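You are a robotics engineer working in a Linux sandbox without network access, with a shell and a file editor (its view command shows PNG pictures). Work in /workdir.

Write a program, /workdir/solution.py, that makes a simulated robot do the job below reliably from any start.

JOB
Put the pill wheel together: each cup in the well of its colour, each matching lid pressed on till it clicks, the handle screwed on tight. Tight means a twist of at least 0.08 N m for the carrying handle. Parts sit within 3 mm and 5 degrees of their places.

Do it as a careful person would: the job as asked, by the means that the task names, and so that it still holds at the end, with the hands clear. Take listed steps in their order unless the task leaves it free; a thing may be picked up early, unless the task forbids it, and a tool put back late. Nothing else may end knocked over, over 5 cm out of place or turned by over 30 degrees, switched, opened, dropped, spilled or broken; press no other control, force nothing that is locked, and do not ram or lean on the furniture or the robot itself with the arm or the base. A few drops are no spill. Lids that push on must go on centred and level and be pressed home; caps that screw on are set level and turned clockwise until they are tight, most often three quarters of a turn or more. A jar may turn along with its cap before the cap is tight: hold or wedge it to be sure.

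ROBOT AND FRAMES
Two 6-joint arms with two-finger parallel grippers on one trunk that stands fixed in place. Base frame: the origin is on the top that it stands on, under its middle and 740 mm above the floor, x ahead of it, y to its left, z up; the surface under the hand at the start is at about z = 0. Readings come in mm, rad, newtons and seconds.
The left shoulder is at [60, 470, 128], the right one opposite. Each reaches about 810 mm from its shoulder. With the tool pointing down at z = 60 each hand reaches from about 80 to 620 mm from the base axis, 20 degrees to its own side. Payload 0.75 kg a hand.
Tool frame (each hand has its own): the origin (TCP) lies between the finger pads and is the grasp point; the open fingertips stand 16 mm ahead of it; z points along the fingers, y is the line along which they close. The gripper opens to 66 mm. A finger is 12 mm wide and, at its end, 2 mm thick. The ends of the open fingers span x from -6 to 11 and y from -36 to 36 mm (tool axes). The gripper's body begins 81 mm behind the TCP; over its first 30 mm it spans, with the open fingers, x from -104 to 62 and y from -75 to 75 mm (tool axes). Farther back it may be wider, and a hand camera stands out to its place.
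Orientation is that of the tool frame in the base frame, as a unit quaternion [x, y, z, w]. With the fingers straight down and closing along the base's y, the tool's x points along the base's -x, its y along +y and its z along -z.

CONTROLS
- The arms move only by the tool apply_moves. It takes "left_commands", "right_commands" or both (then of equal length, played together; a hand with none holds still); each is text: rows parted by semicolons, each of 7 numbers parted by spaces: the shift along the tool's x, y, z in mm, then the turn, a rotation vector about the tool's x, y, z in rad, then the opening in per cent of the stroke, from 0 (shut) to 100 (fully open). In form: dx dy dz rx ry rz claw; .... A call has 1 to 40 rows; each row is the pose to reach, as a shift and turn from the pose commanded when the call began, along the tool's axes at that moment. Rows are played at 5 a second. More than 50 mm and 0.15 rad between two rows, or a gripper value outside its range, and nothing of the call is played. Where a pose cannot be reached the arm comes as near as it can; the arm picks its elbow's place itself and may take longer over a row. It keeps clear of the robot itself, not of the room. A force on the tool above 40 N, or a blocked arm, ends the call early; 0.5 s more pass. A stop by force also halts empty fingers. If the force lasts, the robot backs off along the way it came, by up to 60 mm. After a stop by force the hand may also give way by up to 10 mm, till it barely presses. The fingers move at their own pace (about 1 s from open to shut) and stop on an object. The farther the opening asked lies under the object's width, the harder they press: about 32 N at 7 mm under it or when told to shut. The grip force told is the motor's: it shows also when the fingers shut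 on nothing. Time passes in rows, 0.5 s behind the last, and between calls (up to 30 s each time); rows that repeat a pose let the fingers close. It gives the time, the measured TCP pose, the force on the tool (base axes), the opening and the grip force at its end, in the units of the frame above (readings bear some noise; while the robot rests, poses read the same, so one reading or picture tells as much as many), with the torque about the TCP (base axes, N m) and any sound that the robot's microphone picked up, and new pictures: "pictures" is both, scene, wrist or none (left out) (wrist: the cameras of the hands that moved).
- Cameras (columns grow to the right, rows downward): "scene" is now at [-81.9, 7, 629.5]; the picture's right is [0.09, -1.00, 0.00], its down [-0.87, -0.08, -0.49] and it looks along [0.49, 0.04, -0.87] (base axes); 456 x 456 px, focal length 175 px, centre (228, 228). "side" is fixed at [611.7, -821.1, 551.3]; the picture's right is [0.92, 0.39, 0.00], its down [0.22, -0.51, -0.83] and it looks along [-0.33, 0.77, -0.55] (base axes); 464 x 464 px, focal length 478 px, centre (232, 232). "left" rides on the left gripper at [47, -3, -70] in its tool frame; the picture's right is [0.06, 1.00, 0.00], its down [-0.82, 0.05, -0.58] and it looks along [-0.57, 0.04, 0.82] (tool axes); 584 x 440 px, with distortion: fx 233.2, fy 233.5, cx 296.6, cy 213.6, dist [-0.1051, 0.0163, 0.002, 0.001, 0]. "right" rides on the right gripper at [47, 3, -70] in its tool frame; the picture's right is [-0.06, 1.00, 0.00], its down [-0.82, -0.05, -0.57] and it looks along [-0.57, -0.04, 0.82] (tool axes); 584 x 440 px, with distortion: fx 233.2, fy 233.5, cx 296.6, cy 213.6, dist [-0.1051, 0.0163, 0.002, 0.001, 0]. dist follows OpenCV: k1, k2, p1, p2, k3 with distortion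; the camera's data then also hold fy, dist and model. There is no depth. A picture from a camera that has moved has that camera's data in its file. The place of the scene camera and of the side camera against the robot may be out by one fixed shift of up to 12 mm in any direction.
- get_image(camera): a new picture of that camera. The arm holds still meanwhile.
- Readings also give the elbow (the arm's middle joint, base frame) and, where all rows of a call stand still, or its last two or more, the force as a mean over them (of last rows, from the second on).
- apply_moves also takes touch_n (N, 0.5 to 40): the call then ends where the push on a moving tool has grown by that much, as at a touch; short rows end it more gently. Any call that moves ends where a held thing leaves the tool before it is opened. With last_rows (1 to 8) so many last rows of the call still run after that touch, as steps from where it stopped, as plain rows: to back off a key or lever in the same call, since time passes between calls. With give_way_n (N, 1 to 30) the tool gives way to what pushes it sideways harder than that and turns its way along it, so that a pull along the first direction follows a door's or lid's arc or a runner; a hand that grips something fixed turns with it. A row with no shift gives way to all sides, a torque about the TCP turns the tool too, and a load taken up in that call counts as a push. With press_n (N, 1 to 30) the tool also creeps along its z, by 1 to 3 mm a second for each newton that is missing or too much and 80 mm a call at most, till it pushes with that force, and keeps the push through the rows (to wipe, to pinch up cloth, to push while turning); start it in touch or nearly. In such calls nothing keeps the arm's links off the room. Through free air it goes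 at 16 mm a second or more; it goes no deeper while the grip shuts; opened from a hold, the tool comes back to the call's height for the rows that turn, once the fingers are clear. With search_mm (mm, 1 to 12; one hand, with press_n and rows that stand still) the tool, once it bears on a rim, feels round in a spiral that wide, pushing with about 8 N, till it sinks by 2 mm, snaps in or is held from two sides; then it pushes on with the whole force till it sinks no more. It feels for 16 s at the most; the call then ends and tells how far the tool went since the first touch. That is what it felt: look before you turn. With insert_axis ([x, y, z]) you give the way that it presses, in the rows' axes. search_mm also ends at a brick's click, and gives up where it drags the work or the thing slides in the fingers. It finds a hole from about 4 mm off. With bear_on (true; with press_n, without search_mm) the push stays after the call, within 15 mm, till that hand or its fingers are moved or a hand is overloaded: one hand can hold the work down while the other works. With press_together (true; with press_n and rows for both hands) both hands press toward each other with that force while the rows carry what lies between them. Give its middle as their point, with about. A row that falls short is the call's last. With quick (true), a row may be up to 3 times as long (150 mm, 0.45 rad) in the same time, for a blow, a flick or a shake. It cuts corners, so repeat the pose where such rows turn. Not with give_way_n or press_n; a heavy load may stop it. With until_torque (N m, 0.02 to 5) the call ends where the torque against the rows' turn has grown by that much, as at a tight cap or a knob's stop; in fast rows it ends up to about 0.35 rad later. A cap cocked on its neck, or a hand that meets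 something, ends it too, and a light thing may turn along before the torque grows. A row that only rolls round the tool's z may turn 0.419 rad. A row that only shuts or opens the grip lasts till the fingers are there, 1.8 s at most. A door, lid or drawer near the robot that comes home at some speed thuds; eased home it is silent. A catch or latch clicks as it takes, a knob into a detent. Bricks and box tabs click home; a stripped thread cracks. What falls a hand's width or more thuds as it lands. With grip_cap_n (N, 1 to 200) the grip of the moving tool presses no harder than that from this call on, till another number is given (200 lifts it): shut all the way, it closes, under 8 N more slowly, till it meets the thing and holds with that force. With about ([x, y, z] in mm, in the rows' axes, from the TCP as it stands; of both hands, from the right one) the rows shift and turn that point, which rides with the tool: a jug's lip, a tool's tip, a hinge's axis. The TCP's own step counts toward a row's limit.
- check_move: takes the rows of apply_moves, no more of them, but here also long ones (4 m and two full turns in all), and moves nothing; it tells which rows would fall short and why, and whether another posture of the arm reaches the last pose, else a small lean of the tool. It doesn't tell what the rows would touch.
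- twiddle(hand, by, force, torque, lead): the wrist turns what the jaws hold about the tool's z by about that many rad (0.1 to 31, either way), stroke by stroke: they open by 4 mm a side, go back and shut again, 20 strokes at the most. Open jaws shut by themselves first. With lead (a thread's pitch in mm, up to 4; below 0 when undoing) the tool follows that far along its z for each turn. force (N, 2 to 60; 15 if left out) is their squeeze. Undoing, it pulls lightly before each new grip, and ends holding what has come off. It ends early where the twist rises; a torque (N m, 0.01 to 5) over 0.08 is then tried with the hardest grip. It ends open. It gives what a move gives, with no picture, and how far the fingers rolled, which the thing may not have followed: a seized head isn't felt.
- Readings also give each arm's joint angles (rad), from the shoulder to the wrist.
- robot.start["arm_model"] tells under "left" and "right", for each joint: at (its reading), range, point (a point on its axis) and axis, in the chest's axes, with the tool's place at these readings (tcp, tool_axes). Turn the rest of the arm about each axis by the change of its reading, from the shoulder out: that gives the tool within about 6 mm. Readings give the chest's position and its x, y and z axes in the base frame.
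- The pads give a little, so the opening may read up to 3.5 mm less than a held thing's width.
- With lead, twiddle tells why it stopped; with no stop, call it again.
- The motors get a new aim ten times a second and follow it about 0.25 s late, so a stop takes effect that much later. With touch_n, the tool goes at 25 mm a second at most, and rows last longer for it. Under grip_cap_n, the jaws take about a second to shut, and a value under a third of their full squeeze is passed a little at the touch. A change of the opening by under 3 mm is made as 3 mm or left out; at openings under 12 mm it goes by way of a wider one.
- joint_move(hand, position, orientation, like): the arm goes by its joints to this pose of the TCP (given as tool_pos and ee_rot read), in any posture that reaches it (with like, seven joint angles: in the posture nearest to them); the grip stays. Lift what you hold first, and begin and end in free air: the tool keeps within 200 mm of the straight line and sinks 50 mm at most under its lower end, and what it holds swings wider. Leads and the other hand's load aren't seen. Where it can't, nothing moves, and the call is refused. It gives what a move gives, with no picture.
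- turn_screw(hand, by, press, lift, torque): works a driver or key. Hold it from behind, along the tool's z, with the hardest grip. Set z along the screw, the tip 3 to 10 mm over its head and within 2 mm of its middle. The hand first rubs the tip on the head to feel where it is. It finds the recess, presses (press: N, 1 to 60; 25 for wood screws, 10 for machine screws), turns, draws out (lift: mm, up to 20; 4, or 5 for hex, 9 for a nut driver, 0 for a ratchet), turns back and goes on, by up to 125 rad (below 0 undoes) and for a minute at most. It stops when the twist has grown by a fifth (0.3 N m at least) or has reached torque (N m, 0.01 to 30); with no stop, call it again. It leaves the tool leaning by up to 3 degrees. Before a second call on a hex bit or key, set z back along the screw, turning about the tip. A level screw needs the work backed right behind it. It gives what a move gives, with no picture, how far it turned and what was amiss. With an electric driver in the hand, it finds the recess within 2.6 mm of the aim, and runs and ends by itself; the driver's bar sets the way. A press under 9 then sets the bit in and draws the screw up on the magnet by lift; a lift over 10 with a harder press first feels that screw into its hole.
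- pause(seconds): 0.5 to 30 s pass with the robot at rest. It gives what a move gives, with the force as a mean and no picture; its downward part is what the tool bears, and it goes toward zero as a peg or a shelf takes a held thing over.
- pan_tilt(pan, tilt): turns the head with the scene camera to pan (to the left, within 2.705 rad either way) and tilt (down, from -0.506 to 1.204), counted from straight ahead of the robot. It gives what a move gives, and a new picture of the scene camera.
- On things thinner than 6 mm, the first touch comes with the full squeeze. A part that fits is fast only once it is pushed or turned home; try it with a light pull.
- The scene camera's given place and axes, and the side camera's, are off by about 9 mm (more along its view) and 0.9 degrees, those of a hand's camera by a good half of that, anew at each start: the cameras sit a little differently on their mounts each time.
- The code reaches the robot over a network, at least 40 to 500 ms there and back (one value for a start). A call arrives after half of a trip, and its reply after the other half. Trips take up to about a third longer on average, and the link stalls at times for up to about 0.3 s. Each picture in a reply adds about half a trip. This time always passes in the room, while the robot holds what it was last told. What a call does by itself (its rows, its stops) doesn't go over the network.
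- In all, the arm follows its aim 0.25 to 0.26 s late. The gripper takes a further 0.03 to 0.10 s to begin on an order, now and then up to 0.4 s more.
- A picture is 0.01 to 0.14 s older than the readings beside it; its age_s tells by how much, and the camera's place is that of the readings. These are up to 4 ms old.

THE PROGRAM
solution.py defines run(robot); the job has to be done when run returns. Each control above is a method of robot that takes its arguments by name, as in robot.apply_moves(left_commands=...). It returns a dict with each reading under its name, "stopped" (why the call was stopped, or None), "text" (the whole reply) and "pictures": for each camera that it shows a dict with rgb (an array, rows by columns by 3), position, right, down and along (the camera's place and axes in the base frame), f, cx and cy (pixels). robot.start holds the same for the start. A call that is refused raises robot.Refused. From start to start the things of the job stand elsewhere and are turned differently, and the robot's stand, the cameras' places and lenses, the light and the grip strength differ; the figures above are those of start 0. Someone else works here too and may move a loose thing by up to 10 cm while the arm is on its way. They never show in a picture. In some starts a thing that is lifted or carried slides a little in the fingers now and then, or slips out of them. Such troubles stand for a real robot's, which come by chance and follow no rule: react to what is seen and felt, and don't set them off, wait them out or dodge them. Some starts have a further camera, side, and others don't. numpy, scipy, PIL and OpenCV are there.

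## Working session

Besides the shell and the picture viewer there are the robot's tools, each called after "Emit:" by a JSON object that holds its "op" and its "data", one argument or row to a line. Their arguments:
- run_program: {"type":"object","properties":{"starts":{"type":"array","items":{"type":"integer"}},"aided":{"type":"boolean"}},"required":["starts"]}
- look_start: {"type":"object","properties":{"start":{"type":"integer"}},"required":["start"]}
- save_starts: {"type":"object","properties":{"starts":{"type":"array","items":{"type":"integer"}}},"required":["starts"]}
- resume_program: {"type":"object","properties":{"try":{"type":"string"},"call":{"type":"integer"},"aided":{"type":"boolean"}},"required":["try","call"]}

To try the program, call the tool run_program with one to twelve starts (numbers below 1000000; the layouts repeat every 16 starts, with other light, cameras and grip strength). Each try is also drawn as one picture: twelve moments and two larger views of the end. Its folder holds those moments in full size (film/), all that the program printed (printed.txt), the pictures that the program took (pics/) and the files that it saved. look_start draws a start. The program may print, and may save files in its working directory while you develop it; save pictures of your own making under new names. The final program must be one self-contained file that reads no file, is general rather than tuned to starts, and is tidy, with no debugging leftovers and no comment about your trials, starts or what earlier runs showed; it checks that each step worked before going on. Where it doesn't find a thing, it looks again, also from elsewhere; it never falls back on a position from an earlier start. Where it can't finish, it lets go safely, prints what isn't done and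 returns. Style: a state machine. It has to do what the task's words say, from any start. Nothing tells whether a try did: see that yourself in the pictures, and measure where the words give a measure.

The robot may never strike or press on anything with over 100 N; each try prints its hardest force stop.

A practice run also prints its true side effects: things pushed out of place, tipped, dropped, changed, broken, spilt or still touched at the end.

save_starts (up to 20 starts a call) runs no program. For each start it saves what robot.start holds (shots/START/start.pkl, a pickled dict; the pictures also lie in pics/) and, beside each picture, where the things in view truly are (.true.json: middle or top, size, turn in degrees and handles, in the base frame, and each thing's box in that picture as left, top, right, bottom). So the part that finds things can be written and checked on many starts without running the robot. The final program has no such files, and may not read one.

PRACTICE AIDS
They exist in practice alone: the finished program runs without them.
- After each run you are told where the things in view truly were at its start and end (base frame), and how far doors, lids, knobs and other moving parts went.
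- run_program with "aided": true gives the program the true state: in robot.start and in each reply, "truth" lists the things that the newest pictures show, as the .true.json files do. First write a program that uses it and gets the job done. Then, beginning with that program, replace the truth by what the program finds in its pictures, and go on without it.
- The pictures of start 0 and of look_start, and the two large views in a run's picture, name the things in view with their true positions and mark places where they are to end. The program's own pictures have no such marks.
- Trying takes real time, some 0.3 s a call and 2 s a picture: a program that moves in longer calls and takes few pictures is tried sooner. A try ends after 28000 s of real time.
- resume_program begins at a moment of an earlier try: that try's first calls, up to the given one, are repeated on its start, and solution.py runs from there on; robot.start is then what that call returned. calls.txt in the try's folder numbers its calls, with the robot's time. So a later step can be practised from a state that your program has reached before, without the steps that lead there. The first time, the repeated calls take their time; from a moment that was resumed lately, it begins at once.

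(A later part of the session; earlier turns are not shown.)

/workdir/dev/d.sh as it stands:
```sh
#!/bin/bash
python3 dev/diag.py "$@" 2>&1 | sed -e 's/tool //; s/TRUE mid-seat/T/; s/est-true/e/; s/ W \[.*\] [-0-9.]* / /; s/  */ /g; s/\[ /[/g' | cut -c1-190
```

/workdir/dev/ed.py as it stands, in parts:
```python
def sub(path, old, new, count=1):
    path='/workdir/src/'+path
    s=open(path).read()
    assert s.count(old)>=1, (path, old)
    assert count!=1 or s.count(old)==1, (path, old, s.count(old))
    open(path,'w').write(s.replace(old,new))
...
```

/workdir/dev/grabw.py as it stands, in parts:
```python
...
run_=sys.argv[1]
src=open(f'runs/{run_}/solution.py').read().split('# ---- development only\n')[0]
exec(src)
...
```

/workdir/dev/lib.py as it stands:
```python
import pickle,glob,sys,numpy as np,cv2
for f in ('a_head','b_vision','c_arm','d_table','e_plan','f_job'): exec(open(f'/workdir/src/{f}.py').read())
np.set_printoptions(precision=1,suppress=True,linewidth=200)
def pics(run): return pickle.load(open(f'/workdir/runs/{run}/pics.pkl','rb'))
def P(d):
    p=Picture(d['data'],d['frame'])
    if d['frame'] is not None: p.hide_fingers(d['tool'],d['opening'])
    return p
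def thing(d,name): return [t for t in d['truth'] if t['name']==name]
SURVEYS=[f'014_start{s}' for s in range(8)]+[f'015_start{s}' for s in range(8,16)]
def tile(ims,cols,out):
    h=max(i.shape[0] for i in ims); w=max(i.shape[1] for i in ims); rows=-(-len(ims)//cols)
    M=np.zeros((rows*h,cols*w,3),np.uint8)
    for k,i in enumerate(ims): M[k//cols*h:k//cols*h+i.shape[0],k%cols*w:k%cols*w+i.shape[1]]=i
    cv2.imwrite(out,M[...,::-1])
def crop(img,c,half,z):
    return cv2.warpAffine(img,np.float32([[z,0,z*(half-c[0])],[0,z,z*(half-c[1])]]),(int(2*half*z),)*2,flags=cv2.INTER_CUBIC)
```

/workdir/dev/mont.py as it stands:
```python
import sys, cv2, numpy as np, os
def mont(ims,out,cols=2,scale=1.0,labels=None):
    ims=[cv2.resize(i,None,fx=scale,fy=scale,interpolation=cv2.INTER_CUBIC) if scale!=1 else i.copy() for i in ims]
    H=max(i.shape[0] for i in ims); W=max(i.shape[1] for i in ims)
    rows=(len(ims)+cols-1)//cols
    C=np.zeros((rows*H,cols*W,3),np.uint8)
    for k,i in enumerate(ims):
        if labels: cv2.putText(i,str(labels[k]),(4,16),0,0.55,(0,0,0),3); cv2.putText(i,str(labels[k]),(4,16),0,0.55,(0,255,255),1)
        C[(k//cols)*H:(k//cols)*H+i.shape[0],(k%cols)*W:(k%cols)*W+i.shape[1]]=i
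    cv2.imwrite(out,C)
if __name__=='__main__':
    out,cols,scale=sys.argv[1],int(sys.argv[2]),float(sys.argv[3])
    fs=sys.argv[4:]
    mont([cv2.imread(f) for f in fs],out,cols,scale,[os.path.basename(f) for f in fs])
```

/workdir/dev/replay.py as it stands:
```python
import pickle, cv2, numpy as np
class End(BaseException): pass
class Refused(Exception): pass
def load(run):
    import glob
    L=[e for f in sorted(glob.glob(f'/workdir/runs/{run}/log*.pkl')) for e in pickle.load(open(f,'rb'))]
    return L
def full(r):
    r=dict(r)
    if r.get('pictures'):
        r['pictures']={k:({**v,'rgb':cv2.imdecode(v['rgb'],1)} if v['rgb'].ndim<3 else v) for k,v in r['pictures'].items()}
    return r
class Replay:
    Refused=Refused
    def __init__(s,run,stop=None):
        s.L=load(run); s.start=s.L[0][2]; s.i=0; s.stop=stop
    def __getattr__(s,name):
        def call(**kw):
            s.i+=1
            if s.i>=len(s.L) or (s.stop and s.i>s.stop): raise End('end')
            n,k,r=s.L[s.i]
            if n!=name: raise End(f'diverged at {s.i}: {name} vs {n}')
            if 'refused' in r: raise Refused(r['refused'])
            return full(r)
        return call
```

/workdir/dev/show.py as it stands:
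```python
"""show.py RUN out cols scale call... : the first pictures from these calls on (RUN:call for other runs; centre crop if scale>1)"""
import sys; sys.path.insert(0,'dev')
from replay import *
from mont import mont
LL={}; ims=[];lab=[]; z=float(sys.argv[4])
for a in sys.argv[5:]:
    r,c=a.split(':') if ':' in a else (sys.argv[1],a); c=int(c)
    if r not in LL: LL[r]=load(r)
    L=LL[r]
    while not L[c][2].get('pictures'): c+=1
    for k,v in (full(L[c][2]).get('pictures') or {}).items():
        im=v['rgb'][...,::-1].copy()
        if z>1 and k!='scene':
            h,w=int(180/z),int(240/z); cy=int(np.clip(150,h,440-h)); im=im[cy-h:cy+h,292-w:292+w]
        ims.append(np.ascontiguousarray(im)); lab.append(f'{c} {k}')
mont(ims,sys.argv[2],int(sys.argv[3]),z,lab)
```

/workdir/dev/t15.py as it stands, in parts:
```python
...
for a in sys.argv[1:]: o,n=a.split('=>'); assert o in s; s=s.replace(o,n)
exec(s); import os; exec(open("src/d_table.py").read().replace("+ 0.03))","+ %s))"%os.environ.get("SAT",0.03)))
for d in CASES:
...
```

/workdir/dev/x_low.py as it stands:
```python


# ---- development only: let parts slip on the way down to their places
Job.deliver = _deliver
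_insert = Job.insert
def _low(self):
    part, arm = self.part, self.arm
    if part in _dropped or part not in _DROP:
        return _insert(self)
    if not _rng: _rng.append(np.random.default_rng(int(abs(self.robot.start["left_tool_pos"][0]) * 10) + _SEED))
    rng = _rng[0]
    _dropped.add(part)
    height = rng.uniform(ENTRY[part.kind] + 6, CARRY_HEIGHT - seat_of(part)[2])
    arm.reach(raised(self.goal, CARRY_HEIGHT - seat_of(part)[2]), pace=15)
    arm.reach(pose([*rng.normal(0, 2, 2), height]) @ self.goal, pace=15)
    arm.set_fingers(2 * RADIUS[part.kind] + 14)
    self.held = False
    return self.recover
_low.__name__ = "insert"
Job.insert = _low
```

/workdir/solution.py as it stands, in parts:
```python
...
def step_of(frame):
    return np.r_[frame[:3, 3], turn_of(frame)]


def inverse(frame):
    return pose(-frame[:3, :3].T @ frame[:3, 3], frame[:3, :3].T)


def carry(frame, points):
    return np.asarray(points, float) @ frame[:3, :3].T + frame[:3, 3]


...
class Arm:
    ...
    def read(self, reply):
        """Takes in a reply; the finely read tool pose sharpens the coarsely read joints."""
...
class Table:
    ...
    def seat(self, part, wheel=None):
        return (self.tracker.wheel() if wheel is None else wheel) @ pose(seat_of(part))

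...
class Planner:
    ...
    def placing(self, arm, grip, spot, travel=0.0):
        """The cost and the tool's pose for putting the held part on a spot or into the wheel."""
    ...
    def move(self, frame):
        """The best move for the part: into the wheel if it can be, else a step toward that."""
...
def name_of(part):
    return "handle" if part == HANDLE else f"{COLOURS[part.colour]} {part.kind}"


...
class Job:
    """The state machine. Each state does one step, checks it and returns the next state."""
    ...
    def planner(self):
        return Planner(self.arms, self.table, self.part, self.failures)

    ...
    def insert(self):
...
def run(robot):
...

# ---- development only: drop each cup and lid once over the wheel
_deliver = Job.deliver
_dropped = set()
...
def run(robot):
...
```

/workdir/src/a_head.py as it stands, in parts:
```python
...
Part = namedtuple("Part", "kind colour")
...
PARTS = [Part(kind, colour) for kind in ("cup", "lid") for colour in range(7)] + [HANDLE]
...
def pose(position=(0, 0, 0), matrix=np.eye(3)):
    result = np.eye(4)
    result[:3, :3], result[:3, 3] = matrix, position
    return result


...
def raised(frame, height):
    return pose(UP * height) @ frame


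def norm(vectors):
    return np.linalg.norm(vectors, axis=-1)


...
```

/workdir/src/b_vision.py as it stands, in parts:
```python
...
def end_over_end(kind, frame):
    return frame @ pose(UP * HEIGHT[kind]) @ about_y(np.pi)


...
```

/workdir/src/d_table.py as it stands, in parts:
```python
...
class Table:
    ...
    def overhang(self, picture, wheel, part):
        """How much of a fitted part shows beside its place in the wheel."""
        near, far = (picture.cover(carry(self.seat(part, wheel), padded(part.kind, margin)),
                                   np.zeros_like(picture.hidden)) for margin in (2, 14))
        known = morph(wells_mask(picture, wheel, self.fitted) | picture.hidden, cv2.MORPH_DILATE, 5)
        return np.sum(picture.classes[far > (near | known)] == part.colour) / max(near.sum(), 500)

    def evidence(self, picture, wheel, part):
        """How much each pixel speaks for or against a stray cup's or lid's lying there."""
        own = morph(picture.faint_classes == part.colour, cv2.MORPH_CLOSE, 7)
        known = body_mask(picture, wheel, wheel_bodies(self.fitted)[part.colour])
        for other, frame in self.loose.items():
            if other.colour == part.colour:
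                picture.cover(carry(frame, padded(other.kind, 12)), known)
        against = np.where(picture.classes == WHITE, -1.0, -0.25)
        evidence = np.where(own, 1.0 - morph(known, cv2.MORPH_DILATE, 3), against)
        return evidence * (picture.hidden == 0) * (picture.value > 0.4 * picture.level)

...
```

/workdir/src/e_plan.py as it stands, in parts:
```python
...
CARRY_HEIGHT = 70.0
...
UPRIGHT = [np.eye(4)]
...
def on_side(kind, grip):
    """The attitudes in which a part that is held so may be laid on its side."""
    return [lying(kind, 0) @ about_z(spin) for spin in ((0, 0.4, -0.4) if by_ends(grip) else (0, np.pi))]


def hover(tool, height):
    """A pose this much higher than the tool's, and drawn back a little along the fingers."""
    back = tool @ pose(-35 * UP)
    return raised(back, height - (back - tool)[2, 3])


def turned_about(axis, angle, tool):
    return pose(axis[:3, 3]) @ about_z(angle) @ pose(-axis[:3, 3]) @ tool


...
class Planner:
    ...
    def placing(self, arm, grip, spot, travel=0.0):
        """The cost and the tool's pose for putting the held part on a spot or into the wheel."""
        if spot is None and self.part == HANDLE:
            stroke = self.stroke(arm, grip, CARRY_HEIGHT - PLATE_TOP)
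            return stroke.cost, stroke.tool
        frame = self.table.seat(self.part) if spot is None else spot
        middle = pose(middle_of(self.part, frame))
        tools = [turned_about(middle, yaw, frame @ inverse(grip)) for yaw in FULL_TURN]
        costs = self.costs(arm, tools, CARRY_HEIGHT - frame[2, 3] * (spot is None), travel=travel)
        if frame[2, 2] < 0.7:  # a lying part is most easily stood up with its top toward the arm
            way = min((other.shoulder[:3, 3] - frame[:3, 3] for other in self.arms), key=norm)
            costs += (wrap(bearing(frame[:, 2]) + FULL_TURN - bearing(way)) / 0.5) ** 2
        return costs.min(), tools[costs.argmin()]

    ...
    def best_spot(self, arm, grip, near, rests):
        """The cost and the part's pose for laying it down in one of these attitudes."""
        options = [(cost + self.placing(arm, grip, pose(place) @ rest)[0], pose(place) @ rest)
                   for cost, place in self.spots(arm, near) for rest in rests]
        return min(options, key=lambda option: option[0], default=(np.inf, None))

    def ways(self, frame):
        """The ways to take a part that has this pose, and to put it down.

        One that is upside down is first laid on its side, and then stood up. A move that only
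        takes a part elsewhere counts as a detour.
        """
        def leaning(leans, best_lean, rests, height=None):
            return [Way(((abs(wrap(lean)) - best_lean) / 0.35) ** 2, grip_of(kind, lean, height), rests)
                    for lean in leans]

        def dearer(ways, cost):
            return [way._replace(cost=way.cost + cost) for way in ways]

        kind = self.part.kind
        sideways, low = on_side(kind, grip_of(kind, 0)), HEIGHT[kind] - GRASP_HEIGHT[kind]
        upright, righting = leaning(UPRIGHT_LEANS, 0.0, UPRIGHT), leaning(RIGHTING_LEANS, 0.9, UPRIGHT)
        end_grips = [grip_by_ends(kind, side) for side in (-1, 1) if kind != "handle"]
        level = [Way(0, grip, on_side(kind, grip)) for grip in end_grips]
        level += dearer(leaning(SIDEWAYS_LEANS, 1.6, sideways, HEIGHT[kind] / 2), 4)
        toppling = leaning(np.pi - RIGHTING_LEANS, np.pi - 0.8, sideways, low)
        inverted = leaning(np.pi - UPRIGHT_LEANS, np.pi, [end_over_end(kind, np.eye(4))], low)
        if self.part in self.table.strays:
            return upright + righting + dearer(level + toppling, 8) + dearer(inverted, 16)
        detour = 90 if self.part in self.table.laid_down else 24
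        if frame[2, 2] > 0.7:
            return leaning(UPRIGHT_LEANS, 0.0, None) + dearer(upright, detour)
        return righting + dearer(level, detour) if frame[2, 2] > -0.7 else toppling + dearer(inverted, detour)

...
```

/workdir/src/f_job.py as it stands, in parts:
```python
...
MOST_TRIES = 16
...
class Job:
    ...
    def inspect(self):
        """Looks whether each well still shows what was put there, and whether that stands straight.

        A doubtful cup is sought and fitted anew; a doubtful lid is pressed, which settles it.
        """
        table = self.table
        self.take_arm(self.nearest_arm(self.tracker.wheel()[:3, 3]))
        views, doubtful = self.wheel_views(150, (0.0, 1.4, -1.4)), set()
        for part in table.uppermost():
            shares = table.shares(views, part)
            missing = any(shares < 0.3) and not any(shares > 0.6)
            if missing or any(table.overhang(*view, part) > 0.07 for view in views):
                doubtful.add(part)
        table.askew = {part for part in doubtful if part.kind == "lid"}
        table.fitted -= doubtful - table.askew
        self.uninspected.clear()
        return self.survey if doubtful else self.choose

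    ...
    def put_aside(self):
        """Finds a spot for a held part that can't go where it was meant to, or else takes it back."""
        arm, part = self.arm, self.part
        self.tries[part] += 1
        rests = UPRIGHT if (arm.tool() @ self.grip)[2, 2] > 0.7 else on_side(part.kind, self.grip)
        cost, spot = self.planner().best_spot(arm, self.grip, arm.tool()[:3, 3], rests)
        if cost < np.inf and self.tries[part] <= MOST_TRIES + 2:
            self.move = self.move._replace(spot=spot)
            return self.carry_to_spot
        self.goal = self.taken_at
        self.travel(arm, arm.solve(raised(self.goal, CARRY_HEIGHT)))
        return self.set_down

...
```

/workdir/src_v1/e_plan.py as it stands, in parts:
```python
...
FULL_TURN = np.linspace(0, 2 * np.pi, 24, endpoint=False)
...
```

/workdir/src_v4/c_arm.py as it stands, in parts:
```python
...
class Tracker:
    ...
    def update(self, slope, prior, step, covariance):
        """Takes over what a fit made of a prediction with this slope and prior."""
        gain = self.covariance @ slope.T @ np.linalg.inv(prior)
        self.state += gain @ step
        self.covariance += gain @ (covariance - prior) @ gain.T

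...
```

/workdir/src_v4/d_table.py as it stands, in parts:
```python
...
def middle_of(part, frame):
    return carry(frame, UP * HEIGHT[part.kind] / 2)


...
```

View /workdir/dev/a.png

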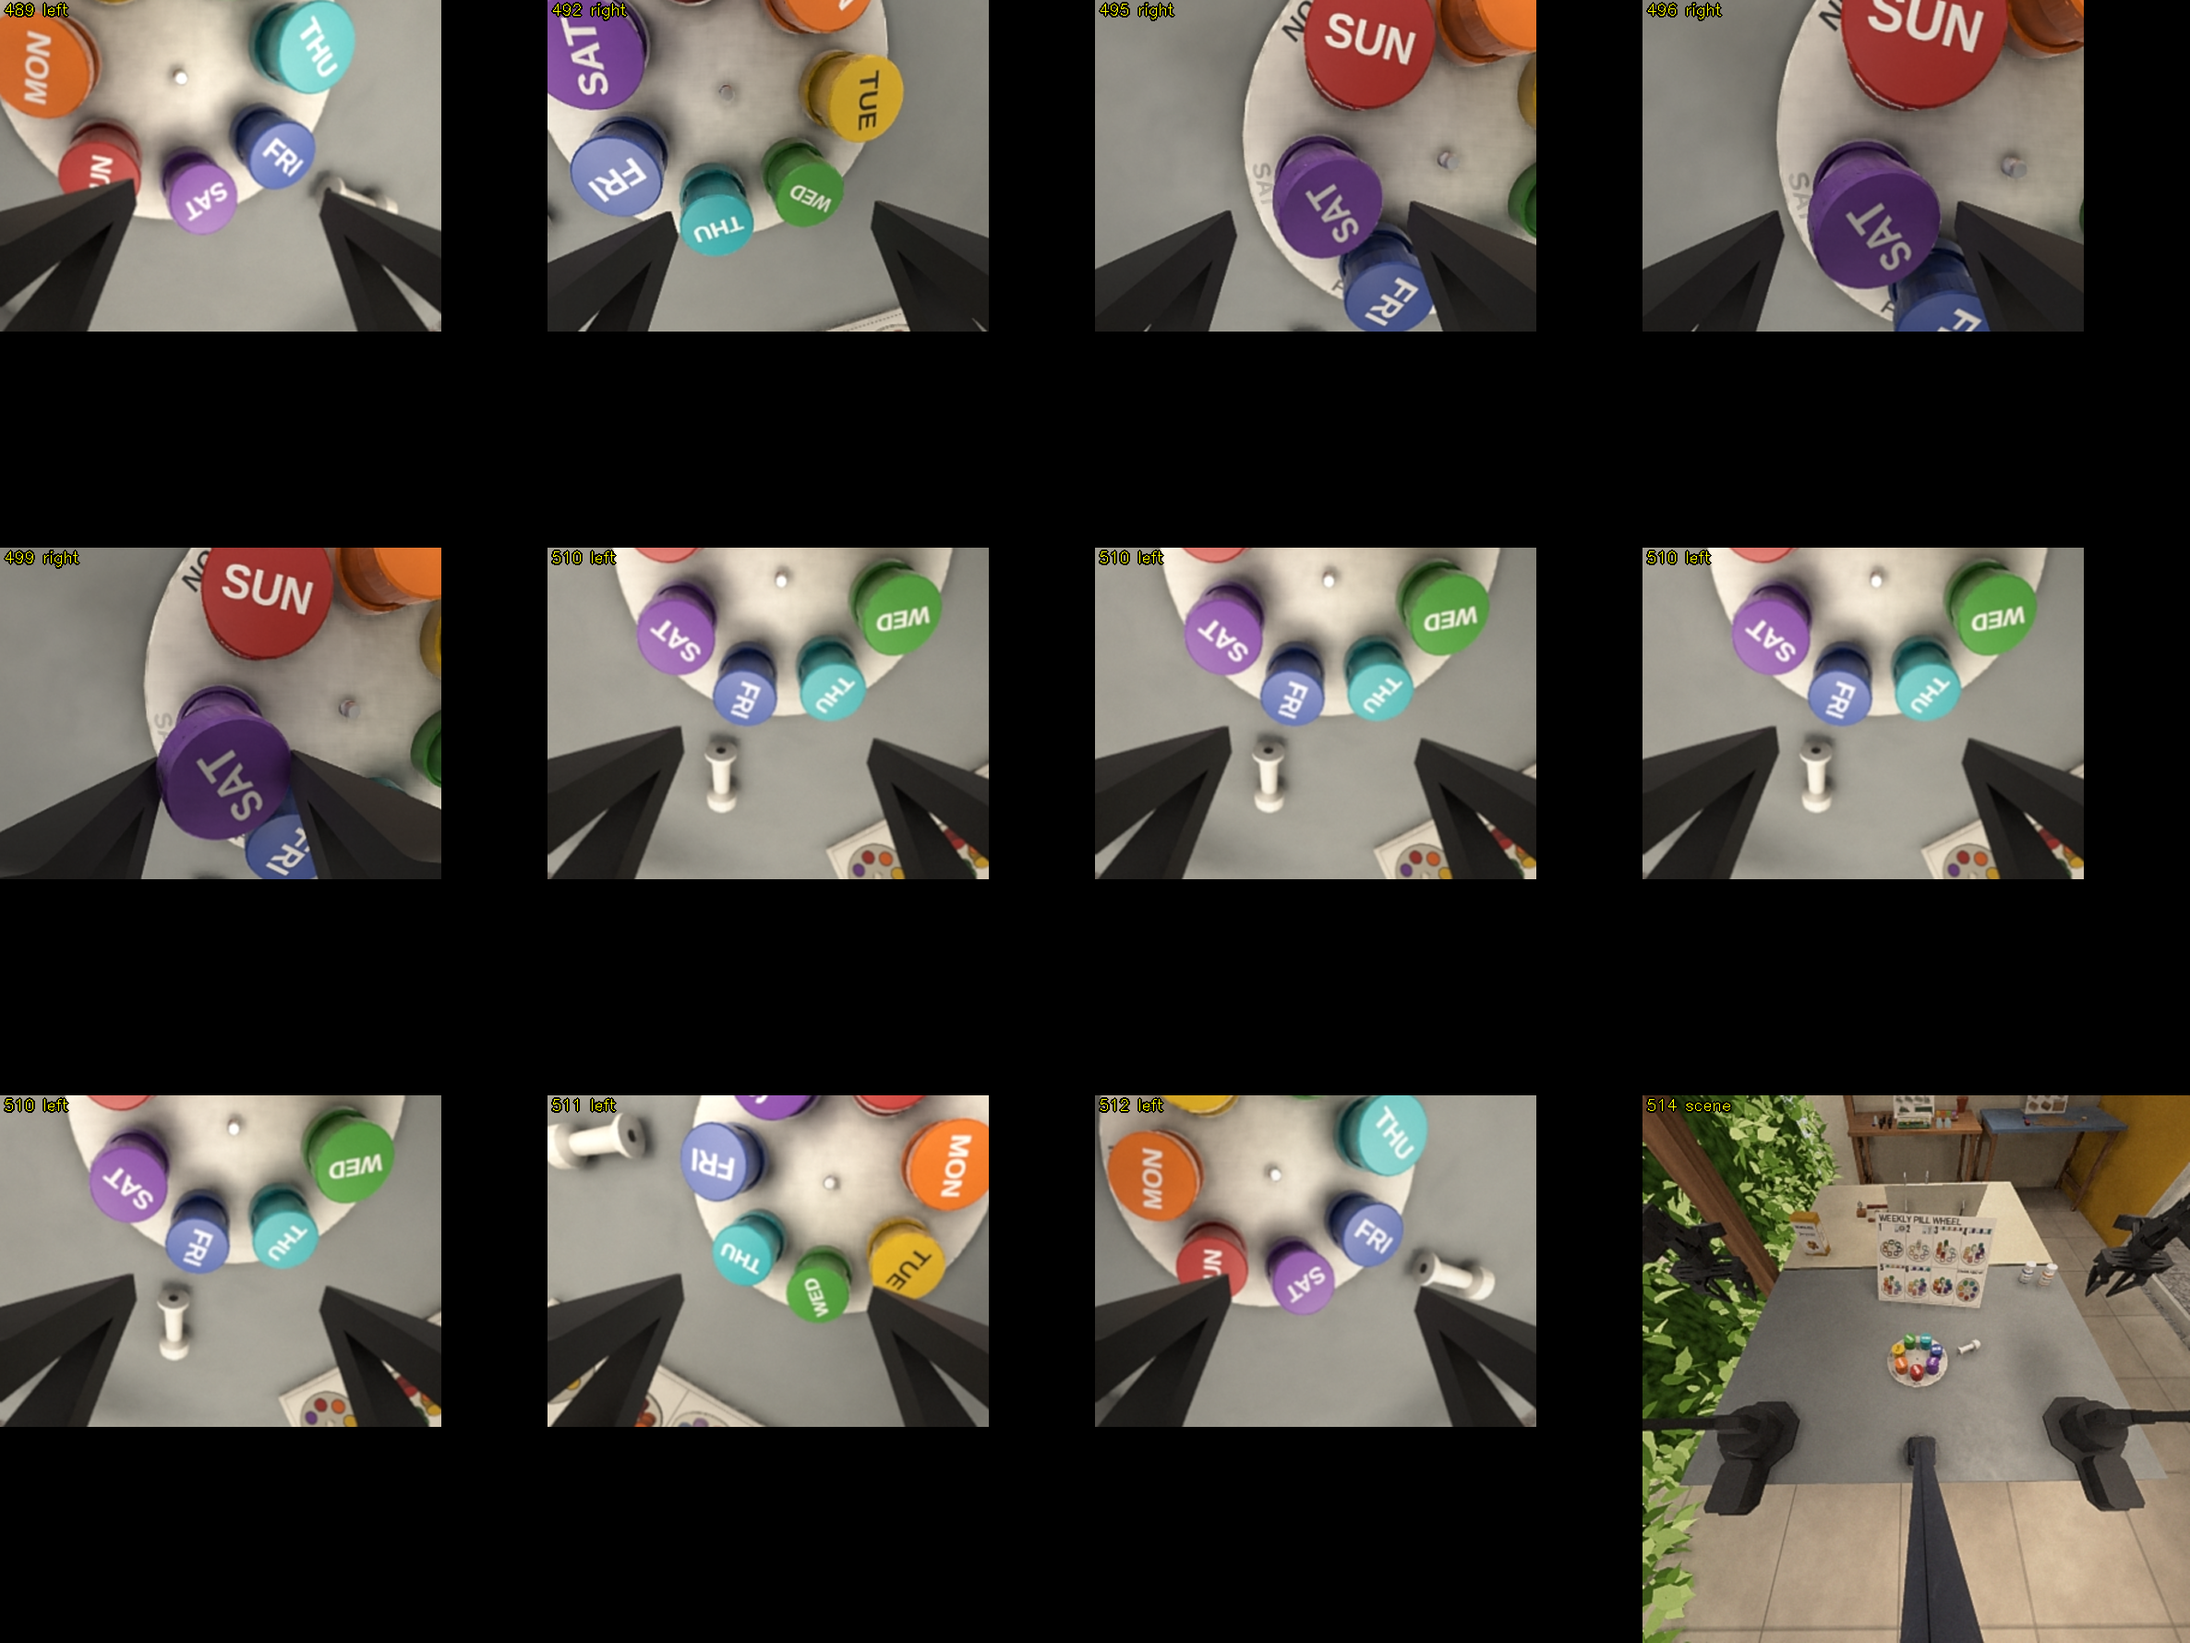

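```bash
cd /workdir && python3 dev/show.py 039_start77 dev/a.png 4 1.3 411 415 418 428 454 478 846 851 853 865 867 871 872 884 886 891; (dev/d.sh 039_start76 493 503; dev/d.sh 039_start77 412 892 > /tmp/d77.txt; sed -n 1,40p /tmp/d77.txt; grep -n "^84[3-9]" /tmp/d77.txt | head -1)
```

```text
493 r n10 [273.6 -52.4 125.7] F [2.7 5.3 -0.7] op 57.9 
 fit wheel r12 sup 0.82 n 417 step [-0.1 0.4 -0.2] [0.2 -0.4 -0.1]
== check_ends purple lid
== grasp purple lid
494 r n 3 [270.0 -46.7 109.7] F [0.6 1.4 1.5] op 57.9 
495 r n 5 [269.1 -47.7 85.3] F [0.5 1.0 2.2] op 57.9 
 fit wheel r12 sup 0.79 n 385 step [0.3 0.3 -0.2] [0.2 -0.3 0.0]
496 r n 6 [269.3 -47.0 64.3] F [0.1 -0.1 2.3] op 57.9 
 fit wheel r12 sup 0.74 n 324 step [0.3 -0.0 -0.2] [0.2 -0.4 0.0]
497 r n 4 [269.2 -46.5 63.8] F [-0.1 -0.3 1.4] op 42.0 
 fit part r2 sup 0.27 n 3 step [0.0 -0.0 0.0] [-0.0 -0.0 0.0]
 fit part r6 sup 0.55 n 11 step [0.9 -0.3 1.4] [-0.0 -0.0 -0.0]
 fit part r6 sup 0.50 n 10 step [0.6 -0.9 1.3] [-0.2 -0.6 -0.0]
 fit part r24 sup 0.48 n 10 step [1.1 -0.7 0.6] [-0.2 -1.0 -0.0]
== work_free purple lid
498 r n 4 [269.8 -45.7 65.1] F [-1.4 -3.7 -1.2] op 42.0 off [1.5 2.0 1.6] tilt [0.1 -0.1] T [2.9 1.1 6.5] e [-3.4 -0.2 -0.9] tt 22 
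== lift purple lid
499 r n 4 [270.6 -45.2 85.0] F [-0.5 -1.0 -2.6] op 42.0 off [2.2 2.4 21.4] tilt [0.2 0.1] T [3.9 2.1 26.5] e [-3.7 -0.7 -1.1] tt 22 
 fit part r2 sup 0.20 n 5 step [0.0 0.0 0.0] [-0.0 -0.0 0.0]
 fit part r6 sup 0.58 n 15 step [-0.5 0.1 3.1] [-0.0 -0.0 0.0]
 fit part r6 sup 0.59 n 16 step [-0.3 -0.2 2.7] [-0.2 -3.3 -0.0]
 fit part r24 sup 0.59 n 16 step [-0.4 -0.3 2.7] [-0.3 -3.5 -0.0]
== carry_to_spot purple lid
== put_aside purple lid
500 r n 4 [269.4 -46.6 132.8] F [-0.6 -0.7 -2.8] op 42.0 off [0.1 -0.1 69.0] tilt [0.3 -0.1] T [1.9 1.1 74.5] e [-3.1 -0.6 1.8] tt 22 
== set_down purple lid
501 r n11 [269.0 -45.4 73.3] F [0.8 1.4 1.3] op 42.0 off [-0.1 1.1 9.5] tilt [-0.2 -0.2] T [2.9 2.1 14.5] e [-4.5 -0.4 2.3] tt 22 
502 r n 2 [268.7 -45.9 70.4] F [0.4 1.7 2.1] op 42.0 off [-0.4 0.5 6.6] tilt [-0.3 -0.2] T [1.9 1.1 12.5] e [-3.8 0.0 1.5] tt 22 
503 r n 2 [268.8 -46.0 67.5] F [-0.3 1.7 2.7] op 42.0 off [-0.3 0.5 3.7] tilt [-0.3 -0.2] T [1.9 1.1 9.5] e [-3.6 -0.0 1.5] tt 22 
0 red lid stray z 15 tilt 14 true 164 err [-1.0 -0.0 3.0]
0 orange lid no stray
0 yellow lid no stray
0 teal lid no stray
0 blue lid no stray
0 purple lid stray z 50 tilt 0 true 21 err [-7.0 -2.0 -1.0]
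End('end')
412 r n 3 [423.5 -114.7 89.6] F [-4.4 -3.1 -1.4] op 58.1 
 fit wheel r12 sup 0.86 n 242 step [-0.3 -0.5 0.3] [0.0 -0.0 -0.1]
== grasp teal lid
413 r n 3 [414.1 -113.1 70.0] F [6.1 5.1 0.2] op 58.1 
414 r n 4 [414.4 -112.6 52.4] F [0.9 -0.4 1.7] op 58.1 
 fit wheel r12 sup 0.74 n 209 step [-0.1 -0.1 0.1] [0.0 -0.0 -0.1]
415 r n 7 [414.2 -112.0 26.1] F [0.6 0.9 0.2] op 58.1 
 fit wheel r12 sup 0.57 n 150 step [-0.1 0.1 0.2] [0.1 -0.1 -0.0]
416 r n 4 [413.9 -111.7 24.8] F [0.6 0.8 5.5] op 41.5 
 fit part r2 sup 0.07 n 6 step [0.0 -0.0 0.0] [0.0 0.0 -0.0]
 fit part r6 sup 0.56 n 44 step [-2.5 0.4 4.4] [0.0 0.0 -0.0]
 fit part r6 sup 0.74 n 59 step [-3.3 0.3 3.2] [-0.5 6.7 0.0]
 fit part r24 sup 0.76 n 59 step [-3.3 0.3 3.0] [-0.6 7.2 0.1]
== work_free teal lid
417 r n 4 [413.7 -111.2 26.9] F [-3.7 -2.1 -0.5] op 41.5 off [-1.1 1.6 0.1] tilt [-7.5 3.1] T [60.0 26.6 -33.5] e [2.3 -1.6 -0.4] tt 166 
== lift teal lid
418 r n 7 [413.4 -110.6 91.3] F [0.5 -0.6 -2.3] op 41.5 off [-1.5 2.2 64.6] tilt [-7.8 3.0] T [60.0 26.6 31.5] e [1.9 -1.1 -0.9] tt 165 
 fit part r2 sup 0.15 n 6 step [0.0 0.0 -0.0] [-0.0 -0.0 -0.0]
 fit part r6 sup 0.91 n 43 step [3.6 -0.2 -3.2] [-0.0 -0.1 -0.0]
== carry_to_spot teal lid
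== put_aside teal lid
419 r n 3 [413.9 -112.1 92.0] F [4.3 5.0 0.4] op 41.5 off [0.0 -0.4 67.1] tilt [-7.7 2.6] T [61.0 25.6 31.5] e [5.5 -1.5 2.3] tt 166 
== set_down teal lid
420 r n11 [415.4 -112.1 32.8] F [0.3 0.6 2.1] op 41.5 off [1.5 -0.4 8.0] tilt [-7.3 2.7] T [62.0 25.6 -27.5] e [6.0 -1.6 2.2] tt 166 
421 r n 2 [414.3 -113.2 29.4] F [0.8 0.8 1.4] op 41.5 off [0.4 -1.5 4.5] tilt [-7.3 2.6] T [61.0 24.6 -30.5] e [5.9 -1.6 1.7] tt 166 
422 r n 2 [414.1 -113.2 26.4] F [-1.5 -1.7 0.6] op 41.5 off [0.2 -1.5 1.6] tilt [-7.4 2.5] T [61.0 24.6 -33.5] e [5.7 -1.7 1.8] tt 166 
423 r n 2 [414.9 -112.2 25.2] F [0.2 -0.9 1.3] op 41.5 off [1.1 -0.5 0.3] tilt [-7.2 2.7] T [62.0 25.6 -34.5] e [5.6 -1.6 1.5] tt 166 
424 r n 2 [414.9 -112.1 24.6] F [-0.7 -2.1 5.2] op 41.5 off [1.0 -0.4 -0.2] tilt [-7.2 2.7] T [62.0 25.6 -35.5] e [5.6 -1.5 2.0] tt 166 
425 r n 4 [415.0 -111.0 22.6] F [1.1 0.4 0.9] op 54.5 off [1.1 0.7 -2.2] tilt [-6.9 2.9] T [62.0 25.6 -35.5] e [5.7 -0.4 -0.1] tt 166 
426 r n 8 [423.0 -112.7 91.3] F [0.8 0.3 -2.0] op 54.5 
== inspect teal lid
427 r n26 [308.4 -89.0 156.7] F [2.9 5.0 1.4] op 66.0 
 fit wheel r12 sup 0.88 n 288 step [0.2 -0.2 -0.0] [0.2 0.1 0.0]
428 r n17 [274.9 -92.6 150.7] F [2.1 3.3 -0.3] op 66.0 
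 fit wheel r12 sup 0.83 n 361 step [0.3 -0.2 0.2] [0.3 0.0 0.2]
429 r n32 [317.3 -119.9 152.9] F [0.0 0.3 -1.8] op 66.0 
 fit wheel r12 sup 0.81 n 360 step [0.3 0.1 0.1] [0.1 0.1 0.2]
== survey teal lid
430 r n18 [359.6 -475.1 256.9] F [2.7 0.4 0.3] op 66.0 
== search_wheel teal cup
892:843 r n28 [306.0 -94.8 155.7] F [2.7 3.5 0.8] op 66.0 
```

View /workdir/dev/a.png

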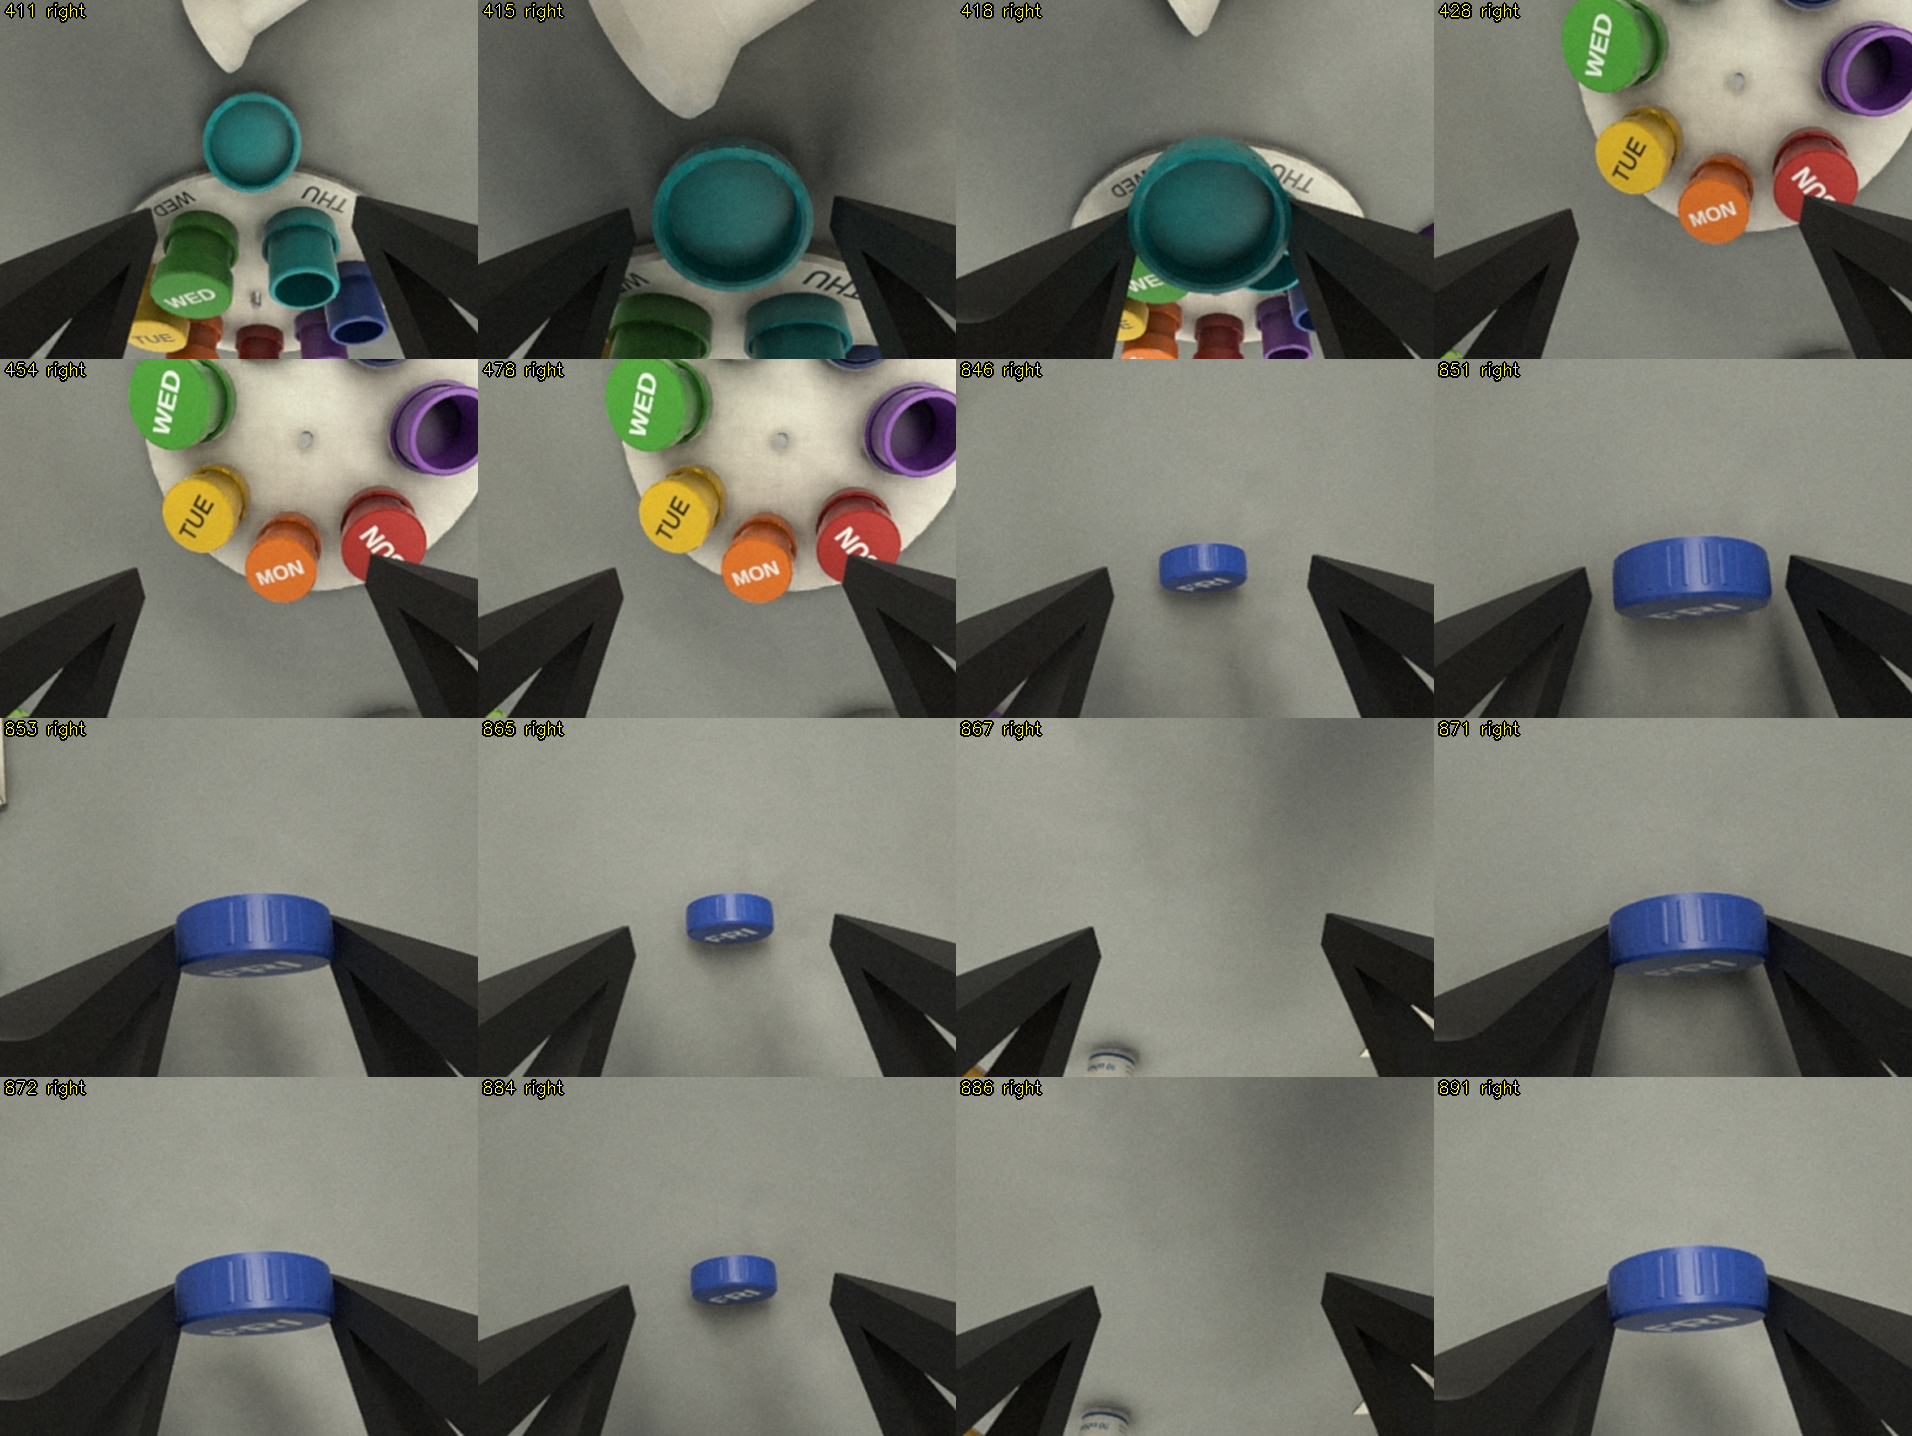

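```bash
cd /workdir && cat > dev/why.py <<'EOF'
"""why.py RUN last : for each refused placing in a replay, the lowest hand point"""
import sys; sys.path.insert(0,'dev')
from replay import *
run_=sys.argv[1]
exec(open(f'runs/{run_}/solution.py').read().split('# ---- development only\n')[0])
np.set_printoptions(precision=2,suppress=True,linewidth=200)
R=Replay(run_,int(sys.argv[2])); R.log=[]
_pa=Job.put_aside
def pa(j):
    p=j.planner(); spot=j.move.spot
    frame=j.table.seat(j.part) if spot is None else spot
    low=carry(frame@inverse(j.grip),p.hand)[:,2].min(); low0=carry(frame@inverse(j.move.grip),p.hand)[:,2].min()
    sys.stderr.write('%s %d %s cost %.1f planned-grip cost %.1f lowest %.1f planned %.1f grip change %s\n'%(run_,R.i,name_of(j.part),p.placing(j.arm,j.grip,spot)[0],p.placing(j.arm,j.move.grip,spot)[0],low,low0,step_of(inverse(j.move.grip)@j.grip)))
    return _pa(j)
pa.__name__='put_aside'; Job.put_aside=pa
import io,contextlib
try:
    with contextlib.redirect_stdout(io.StringIO()): run(R)
except BaseException as e: print(repr(e))
EOF
(python3 dev/why.py 039_start77 960 2>&1 &  python3 dev/why.py 039_start78 700 2>&1; python3 dev/why.py 039_start75 800 2>&1;  python3 dev/why.py 039_start76 505 2>&1; wait)
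```

```text
039_start77 290 green lid cost inf planned-grip cost 3.3 lowest -8.7 planned 1.1 grip change [-1.5  -0.2  -1.99 -0.06  0.22  0.  ]
039_start78 228 red lid cost inf planned-grip cost 2.5 lowest -0.6 planned 1.1 grip change [ 1.09  0.    1.76  0.    0.   -0.  ]
039_start78 390 green lid cost inf planned-grip cost 2.5 lowest -0.1 planned 1.1 grip change [ 0.2   0.01  1.24  0.    0.   -0.  ]
039_start78 409 green lid cost inf planned-grip cost 2.5 lowest 0.8 planned 1.1 grip change [-0.52  0.    0.36  0.   -0.   -0.  ]
039_start78 427 green lid cost inf planned-grip cost 2.5 lowest 0.3 planned 1.1 grip change [-0.58  0.03  0.84 -0.    0.   -0.  ]
039_start77 418 teal lid cost inf planned-grip cost 1.6 lowest 0.7 planned 4.0 grip change [ 0.25  0.08 -2.54 -0.01  0.12  0.01]
End('end')
039_start75 222 orange lid cost inf planned-grip cost 0.0 lowest -9.5 planned 14.4 grip change [-0.79 -0.32  6.94  0.02 -0.21  0.01]
039_start75 273 orange lid cost inf planned-grip cost 2.5 lowest 0.2 planned 1.1 grip change [ 0.59 -0.    0.9  -0.   -0.    0.  ]
039_start77 853 blue lid cost inf planned-grip cost 2.7 lowest -0.8 planned 1.1 grip change [ 1.27  0.2   1.93  0.   -0.01 -0.  ]
039_start77 872 blue lid cost inf planned-grip cost 2.7 lowest -0.6 planned 1.1 grip change [ 0.78  0.46  1.78 -0.   -0.    0.01]
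039_start77 891 blue lid cost inf planned-grip cost 2.7 lowest 0.3 planned 1.1 grip change [-0.33  0.    0.82 -0.    0.    0.01]
039_start77 910 blue lid cost inf planned-grip cost 2.7 lowest 0.8 planned 1.1 grip change [-0.55  0.    0.37 -0.   -0.    0.01]
039_start77 929 blue lid cost inf planned-grip cost 2.7 lowest -0.2 planned 1.1 grip change [-0.45  0.43  1.29 -0.    0.    0.01]
039_start77 948 blue lid cost inf planned-grip cost 2.7 lowest 0.5 planned 1.1 grip change [ 0.32  0.33  0.66 -0.   -0.    0.  ]
End('end')
End('end')
039_start76 499 purple lid cost inf planned-grip cost 0.0 lowest 0.3 planned 3.2 grip change [-0.12  0.06  2.9  -0.   -0.    0.  ]
End('end')
```

```bash
cd /workdir && python3 - <<'EOF'
import sys; sys.path.insert(0,'dev')
from ed import *
sub('e_plan.py','''        frame = self.table.seat(self.part) if spot is None else spot
        middle = pose(middle_of(self.part, frame))
        tools = [turned_about(middle, yaw, frame @ inverse(grip)) for yaw in FULL_TURN]
        costs = self.costs(arm, tools, CARRY_HEIGHT - frame[2, 3] * (spot is None), travel=travel)
''','''        frame = self.table.seat(self.part) if spot is None else spot
        middle, tool = pose(middle_of(self.part, frame)), frame @ inverse(grip)
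        fall = np.clip(1 - carry(tool, self.hand)[:, 2].min(), 0, 8)  # where the fingers get down first
        tools = [turned_about(middle, yaw, raised(tool, fall)) for yaw in FULL_TURN]
        rise = CARRY_HEIGHT - frame[2, 3] * (spot is None)
        costs = self.costs(arm, tools, rise, travel=travel) + 8 * fall
''')
sub('e_plan.py','''def hover(tool, height):''','''def upside_down(kind):
    return [end_over_end(kind, np.eye(4))]


def hover(tool, height):''')
sub('e_plan.py','''np.pi, [end_over_end(kind, np.eye(4))], low)''','''np.pi, upside_down(kind), low)''')
sub('f_job.py','''        rests = UPRIGHT if (arm.tool() @ self.grip)[2, 2] > 0.7 else on_side(part.kind, self.grip)
        cost, spot = self.planner().best_spot(arm, self.grip, arm.tool()[:3, 3], rests)
        if cost < np.inf and self.tries[part] <= MOST_TRIES + 2:
            self.move = self.move._replace(spot=spot)
            return self.carry_to_spot
''','''        for rests in (UPRIGHT, on_side(part.kind, self.grip), upside_down(part.kind)):
            cost, spot = self.planner().best_spot(arm, self.grip, arm.tool()[:3, 3], rests)
            if cost < 100 and self.tries[part] <= MOST_TRIES + 2:
                self.move = self.move._replace(spot=spot)
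                return self.carry_to_spot
''')
sub('d_table.py','''    def evidence(self''','''    def leans(self, views, part):
        """Whether a fitted part stands askew. A cup can't be judged with its loose lid near it."""
        lid = Part("lid", part.colour)
        telling = part == lid or (lid in self.loose and norm((self.loose[lid] - self.seat(lid))[:2, 3]) > 125)
        return telling and any(self.overhang(*view, part) > 0.07 for view in views)

    def evidence(self''')
sub('f_job.py','''            if missing or any(table.overhang(*view, part) > 0.07 for view in views):
                doubtful.add(part)
''','''            if missing or (self.setbacks[part] < 2 and table.leans(views, part)):
                doubtful.add(part)
        self.setbacks.update(doubtful)
''')
EOF
cat dev/t11.py; cat > dev/x_lids.py <<'EOF'


_DROP, _SEED = {part for part in PARTS if part.kind != "cup"}, 3
EOF
dev/build.sh dev/x_drop.py dev/x_low.py dev/x_lids.py
```

```text
"""planner Monte-Carlo: t11.py seed count kind"""
exec(open('dev/lib.py').read())
import time,json
sys.path.insert(0,'dev'); from replay import *
NAME={'cup':'pill cup','lid':'pill cup lid','handle':'carrying handle'}
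rng=np.random.default_rng(int(sys.argv[1])); mode=sys.argv[3]
R=Replay('018_start3'); LAY=[]
for s in range(16):
    st=pickle.load(open(f'shots/{s}/start.pkl','rb')); th=json.load(open(f'shots/{s}/pics/000_scene.true.json'))['things']
    w=[t for t in th if t['name']=='pill wheel'][0]; W=pose([*w['centre'][:2],0])@about_z(np.radians(w['yaw']-90))
    LAY.append((th,W,find_sheets(Picture(st['pictures']['scene']),W)))
costs=[];t0=time.time()
for n in range(int(sys.argv[2])):
    s=rng.integers(16); th,W,sheets=LAY[s]; job=Job(R); tb=job.table; tb.sheets=sheets
    for a in job.arms: a.joints=PARKED.copy(); a.errors[:6]=rng.normal(size=6)*[0.03,0.012,0.012,0.04,0.035,0.02]
    for part in PARTS:
        t=[t for t in th if t['name']==NAME[part.kind]][max(part.colour,0)]
        tb.loose[part]=pose([*t['centre'][:2],0])@(lying('handle',np.radians(t['yaw'])) if part==HANDLE else np.eye(4))
    part=HANDLE if mode=='handle' else PARTS[rng.integers(7)] if mode=='lying' else PARTS[rng.integers(15)]
    for q in PARTS[:PARTS.index(part)]: tb.fitted.add(q); tb.loose.pop(q)
    job.tracker.place_wheel(W)
    def shift():
        a=rng.uniform(0,7); return np.array([np.cos(a),np.sin(a),0])*rng.uniform(30,100)
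    for _ in range(200):
        if mode=='wheel':
            W2=pose(shift())@W@about_z(rng.uniform(-0.6,0.6)); c=W2[:3,3]
            if min(norm((middle_of(q,f)-c)[:2])-(25 if q==HANDLE else 0) for q,f in tb.loose.items())>135 and norm(c)>170: job.tracker.place_wheel(W2); break
        else:
            c=middle_of(part,tb.loose[part])*[1,1,0]+shift()
            f=pose(c)@(lying(part.kind,rng.uniform(0,7)) if part==HANDLE or mode=='lying' else np.eye(4))
            if clearance(carry(f,lathe(PROFILES[part.kind])),tb.obstacles(but=part))>15 and 20<c[0]<620 and abs(c[1])<580: tb.loose[part]=f; break
    job.part=part; txt=''; ok=False; f0=tb.loose[part]; worst=0
    for k in range(5):
        m=job.planner().move(tb.loose[part])
        if not m: txt+='NONE'; break
        txt+='%s%d/%d'%(m.arm.name[0],round(np.degrees(np.arctan2(-m.grip[0,2],-m.grip[2,2])*-1)),m.cost); worst=max(worst,m.cost)
        if m.spot is None: ok=True; break
        txt+='>'; tb.laid_down.add(part); tb.loose[part]=job.planner().placing(m.arm,m.grip,m.spot)[1]@m.grip
    if ok and part==HANDLE: tb.loose.pop(part); st=job.planner().best_stroke(); ok=st.cost<np.inf; txt+=' stroke %.1f'%st.angle
    if ok and part.kind=='lid': tb.loose.pop(part); tb.fitted.add(part); p=job.planner().best_press(); ok=p.cost<np.inf; txt+=' press %.0f'%p.cost
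    costs.append(worst if ok else 999)
    if not ok or worst>70: print(s,name_of(part),middle_of(part,f0)[:2].round(),'dir',f0[:2,2],'W',job.tracker.wheel()[:2,3].round(),txt)
costs=np.array(costs); print(mode,'fail',(costs==999).sum(),'of',len(costs),np.percentile(costs,[50,75,90]),'%.0fs'%(time.time()-t0))
2195 solution.py
```

```bash
cd /workdir && (python3 dev/t11.py 1 100 lying & python3 dev/t11.py 2 100 handle; python3 dev/t11.py 3 150 any; wait) 2>&1 | tail -30
```

```text
handle fail 0 of 100 [ 7.9 13.5 30.6] 66s
lying fail 0 of 100 [12.8 23.9 29.6] 74s
any fail 0 of 150 [2.6 4.  7.2] 30s
```

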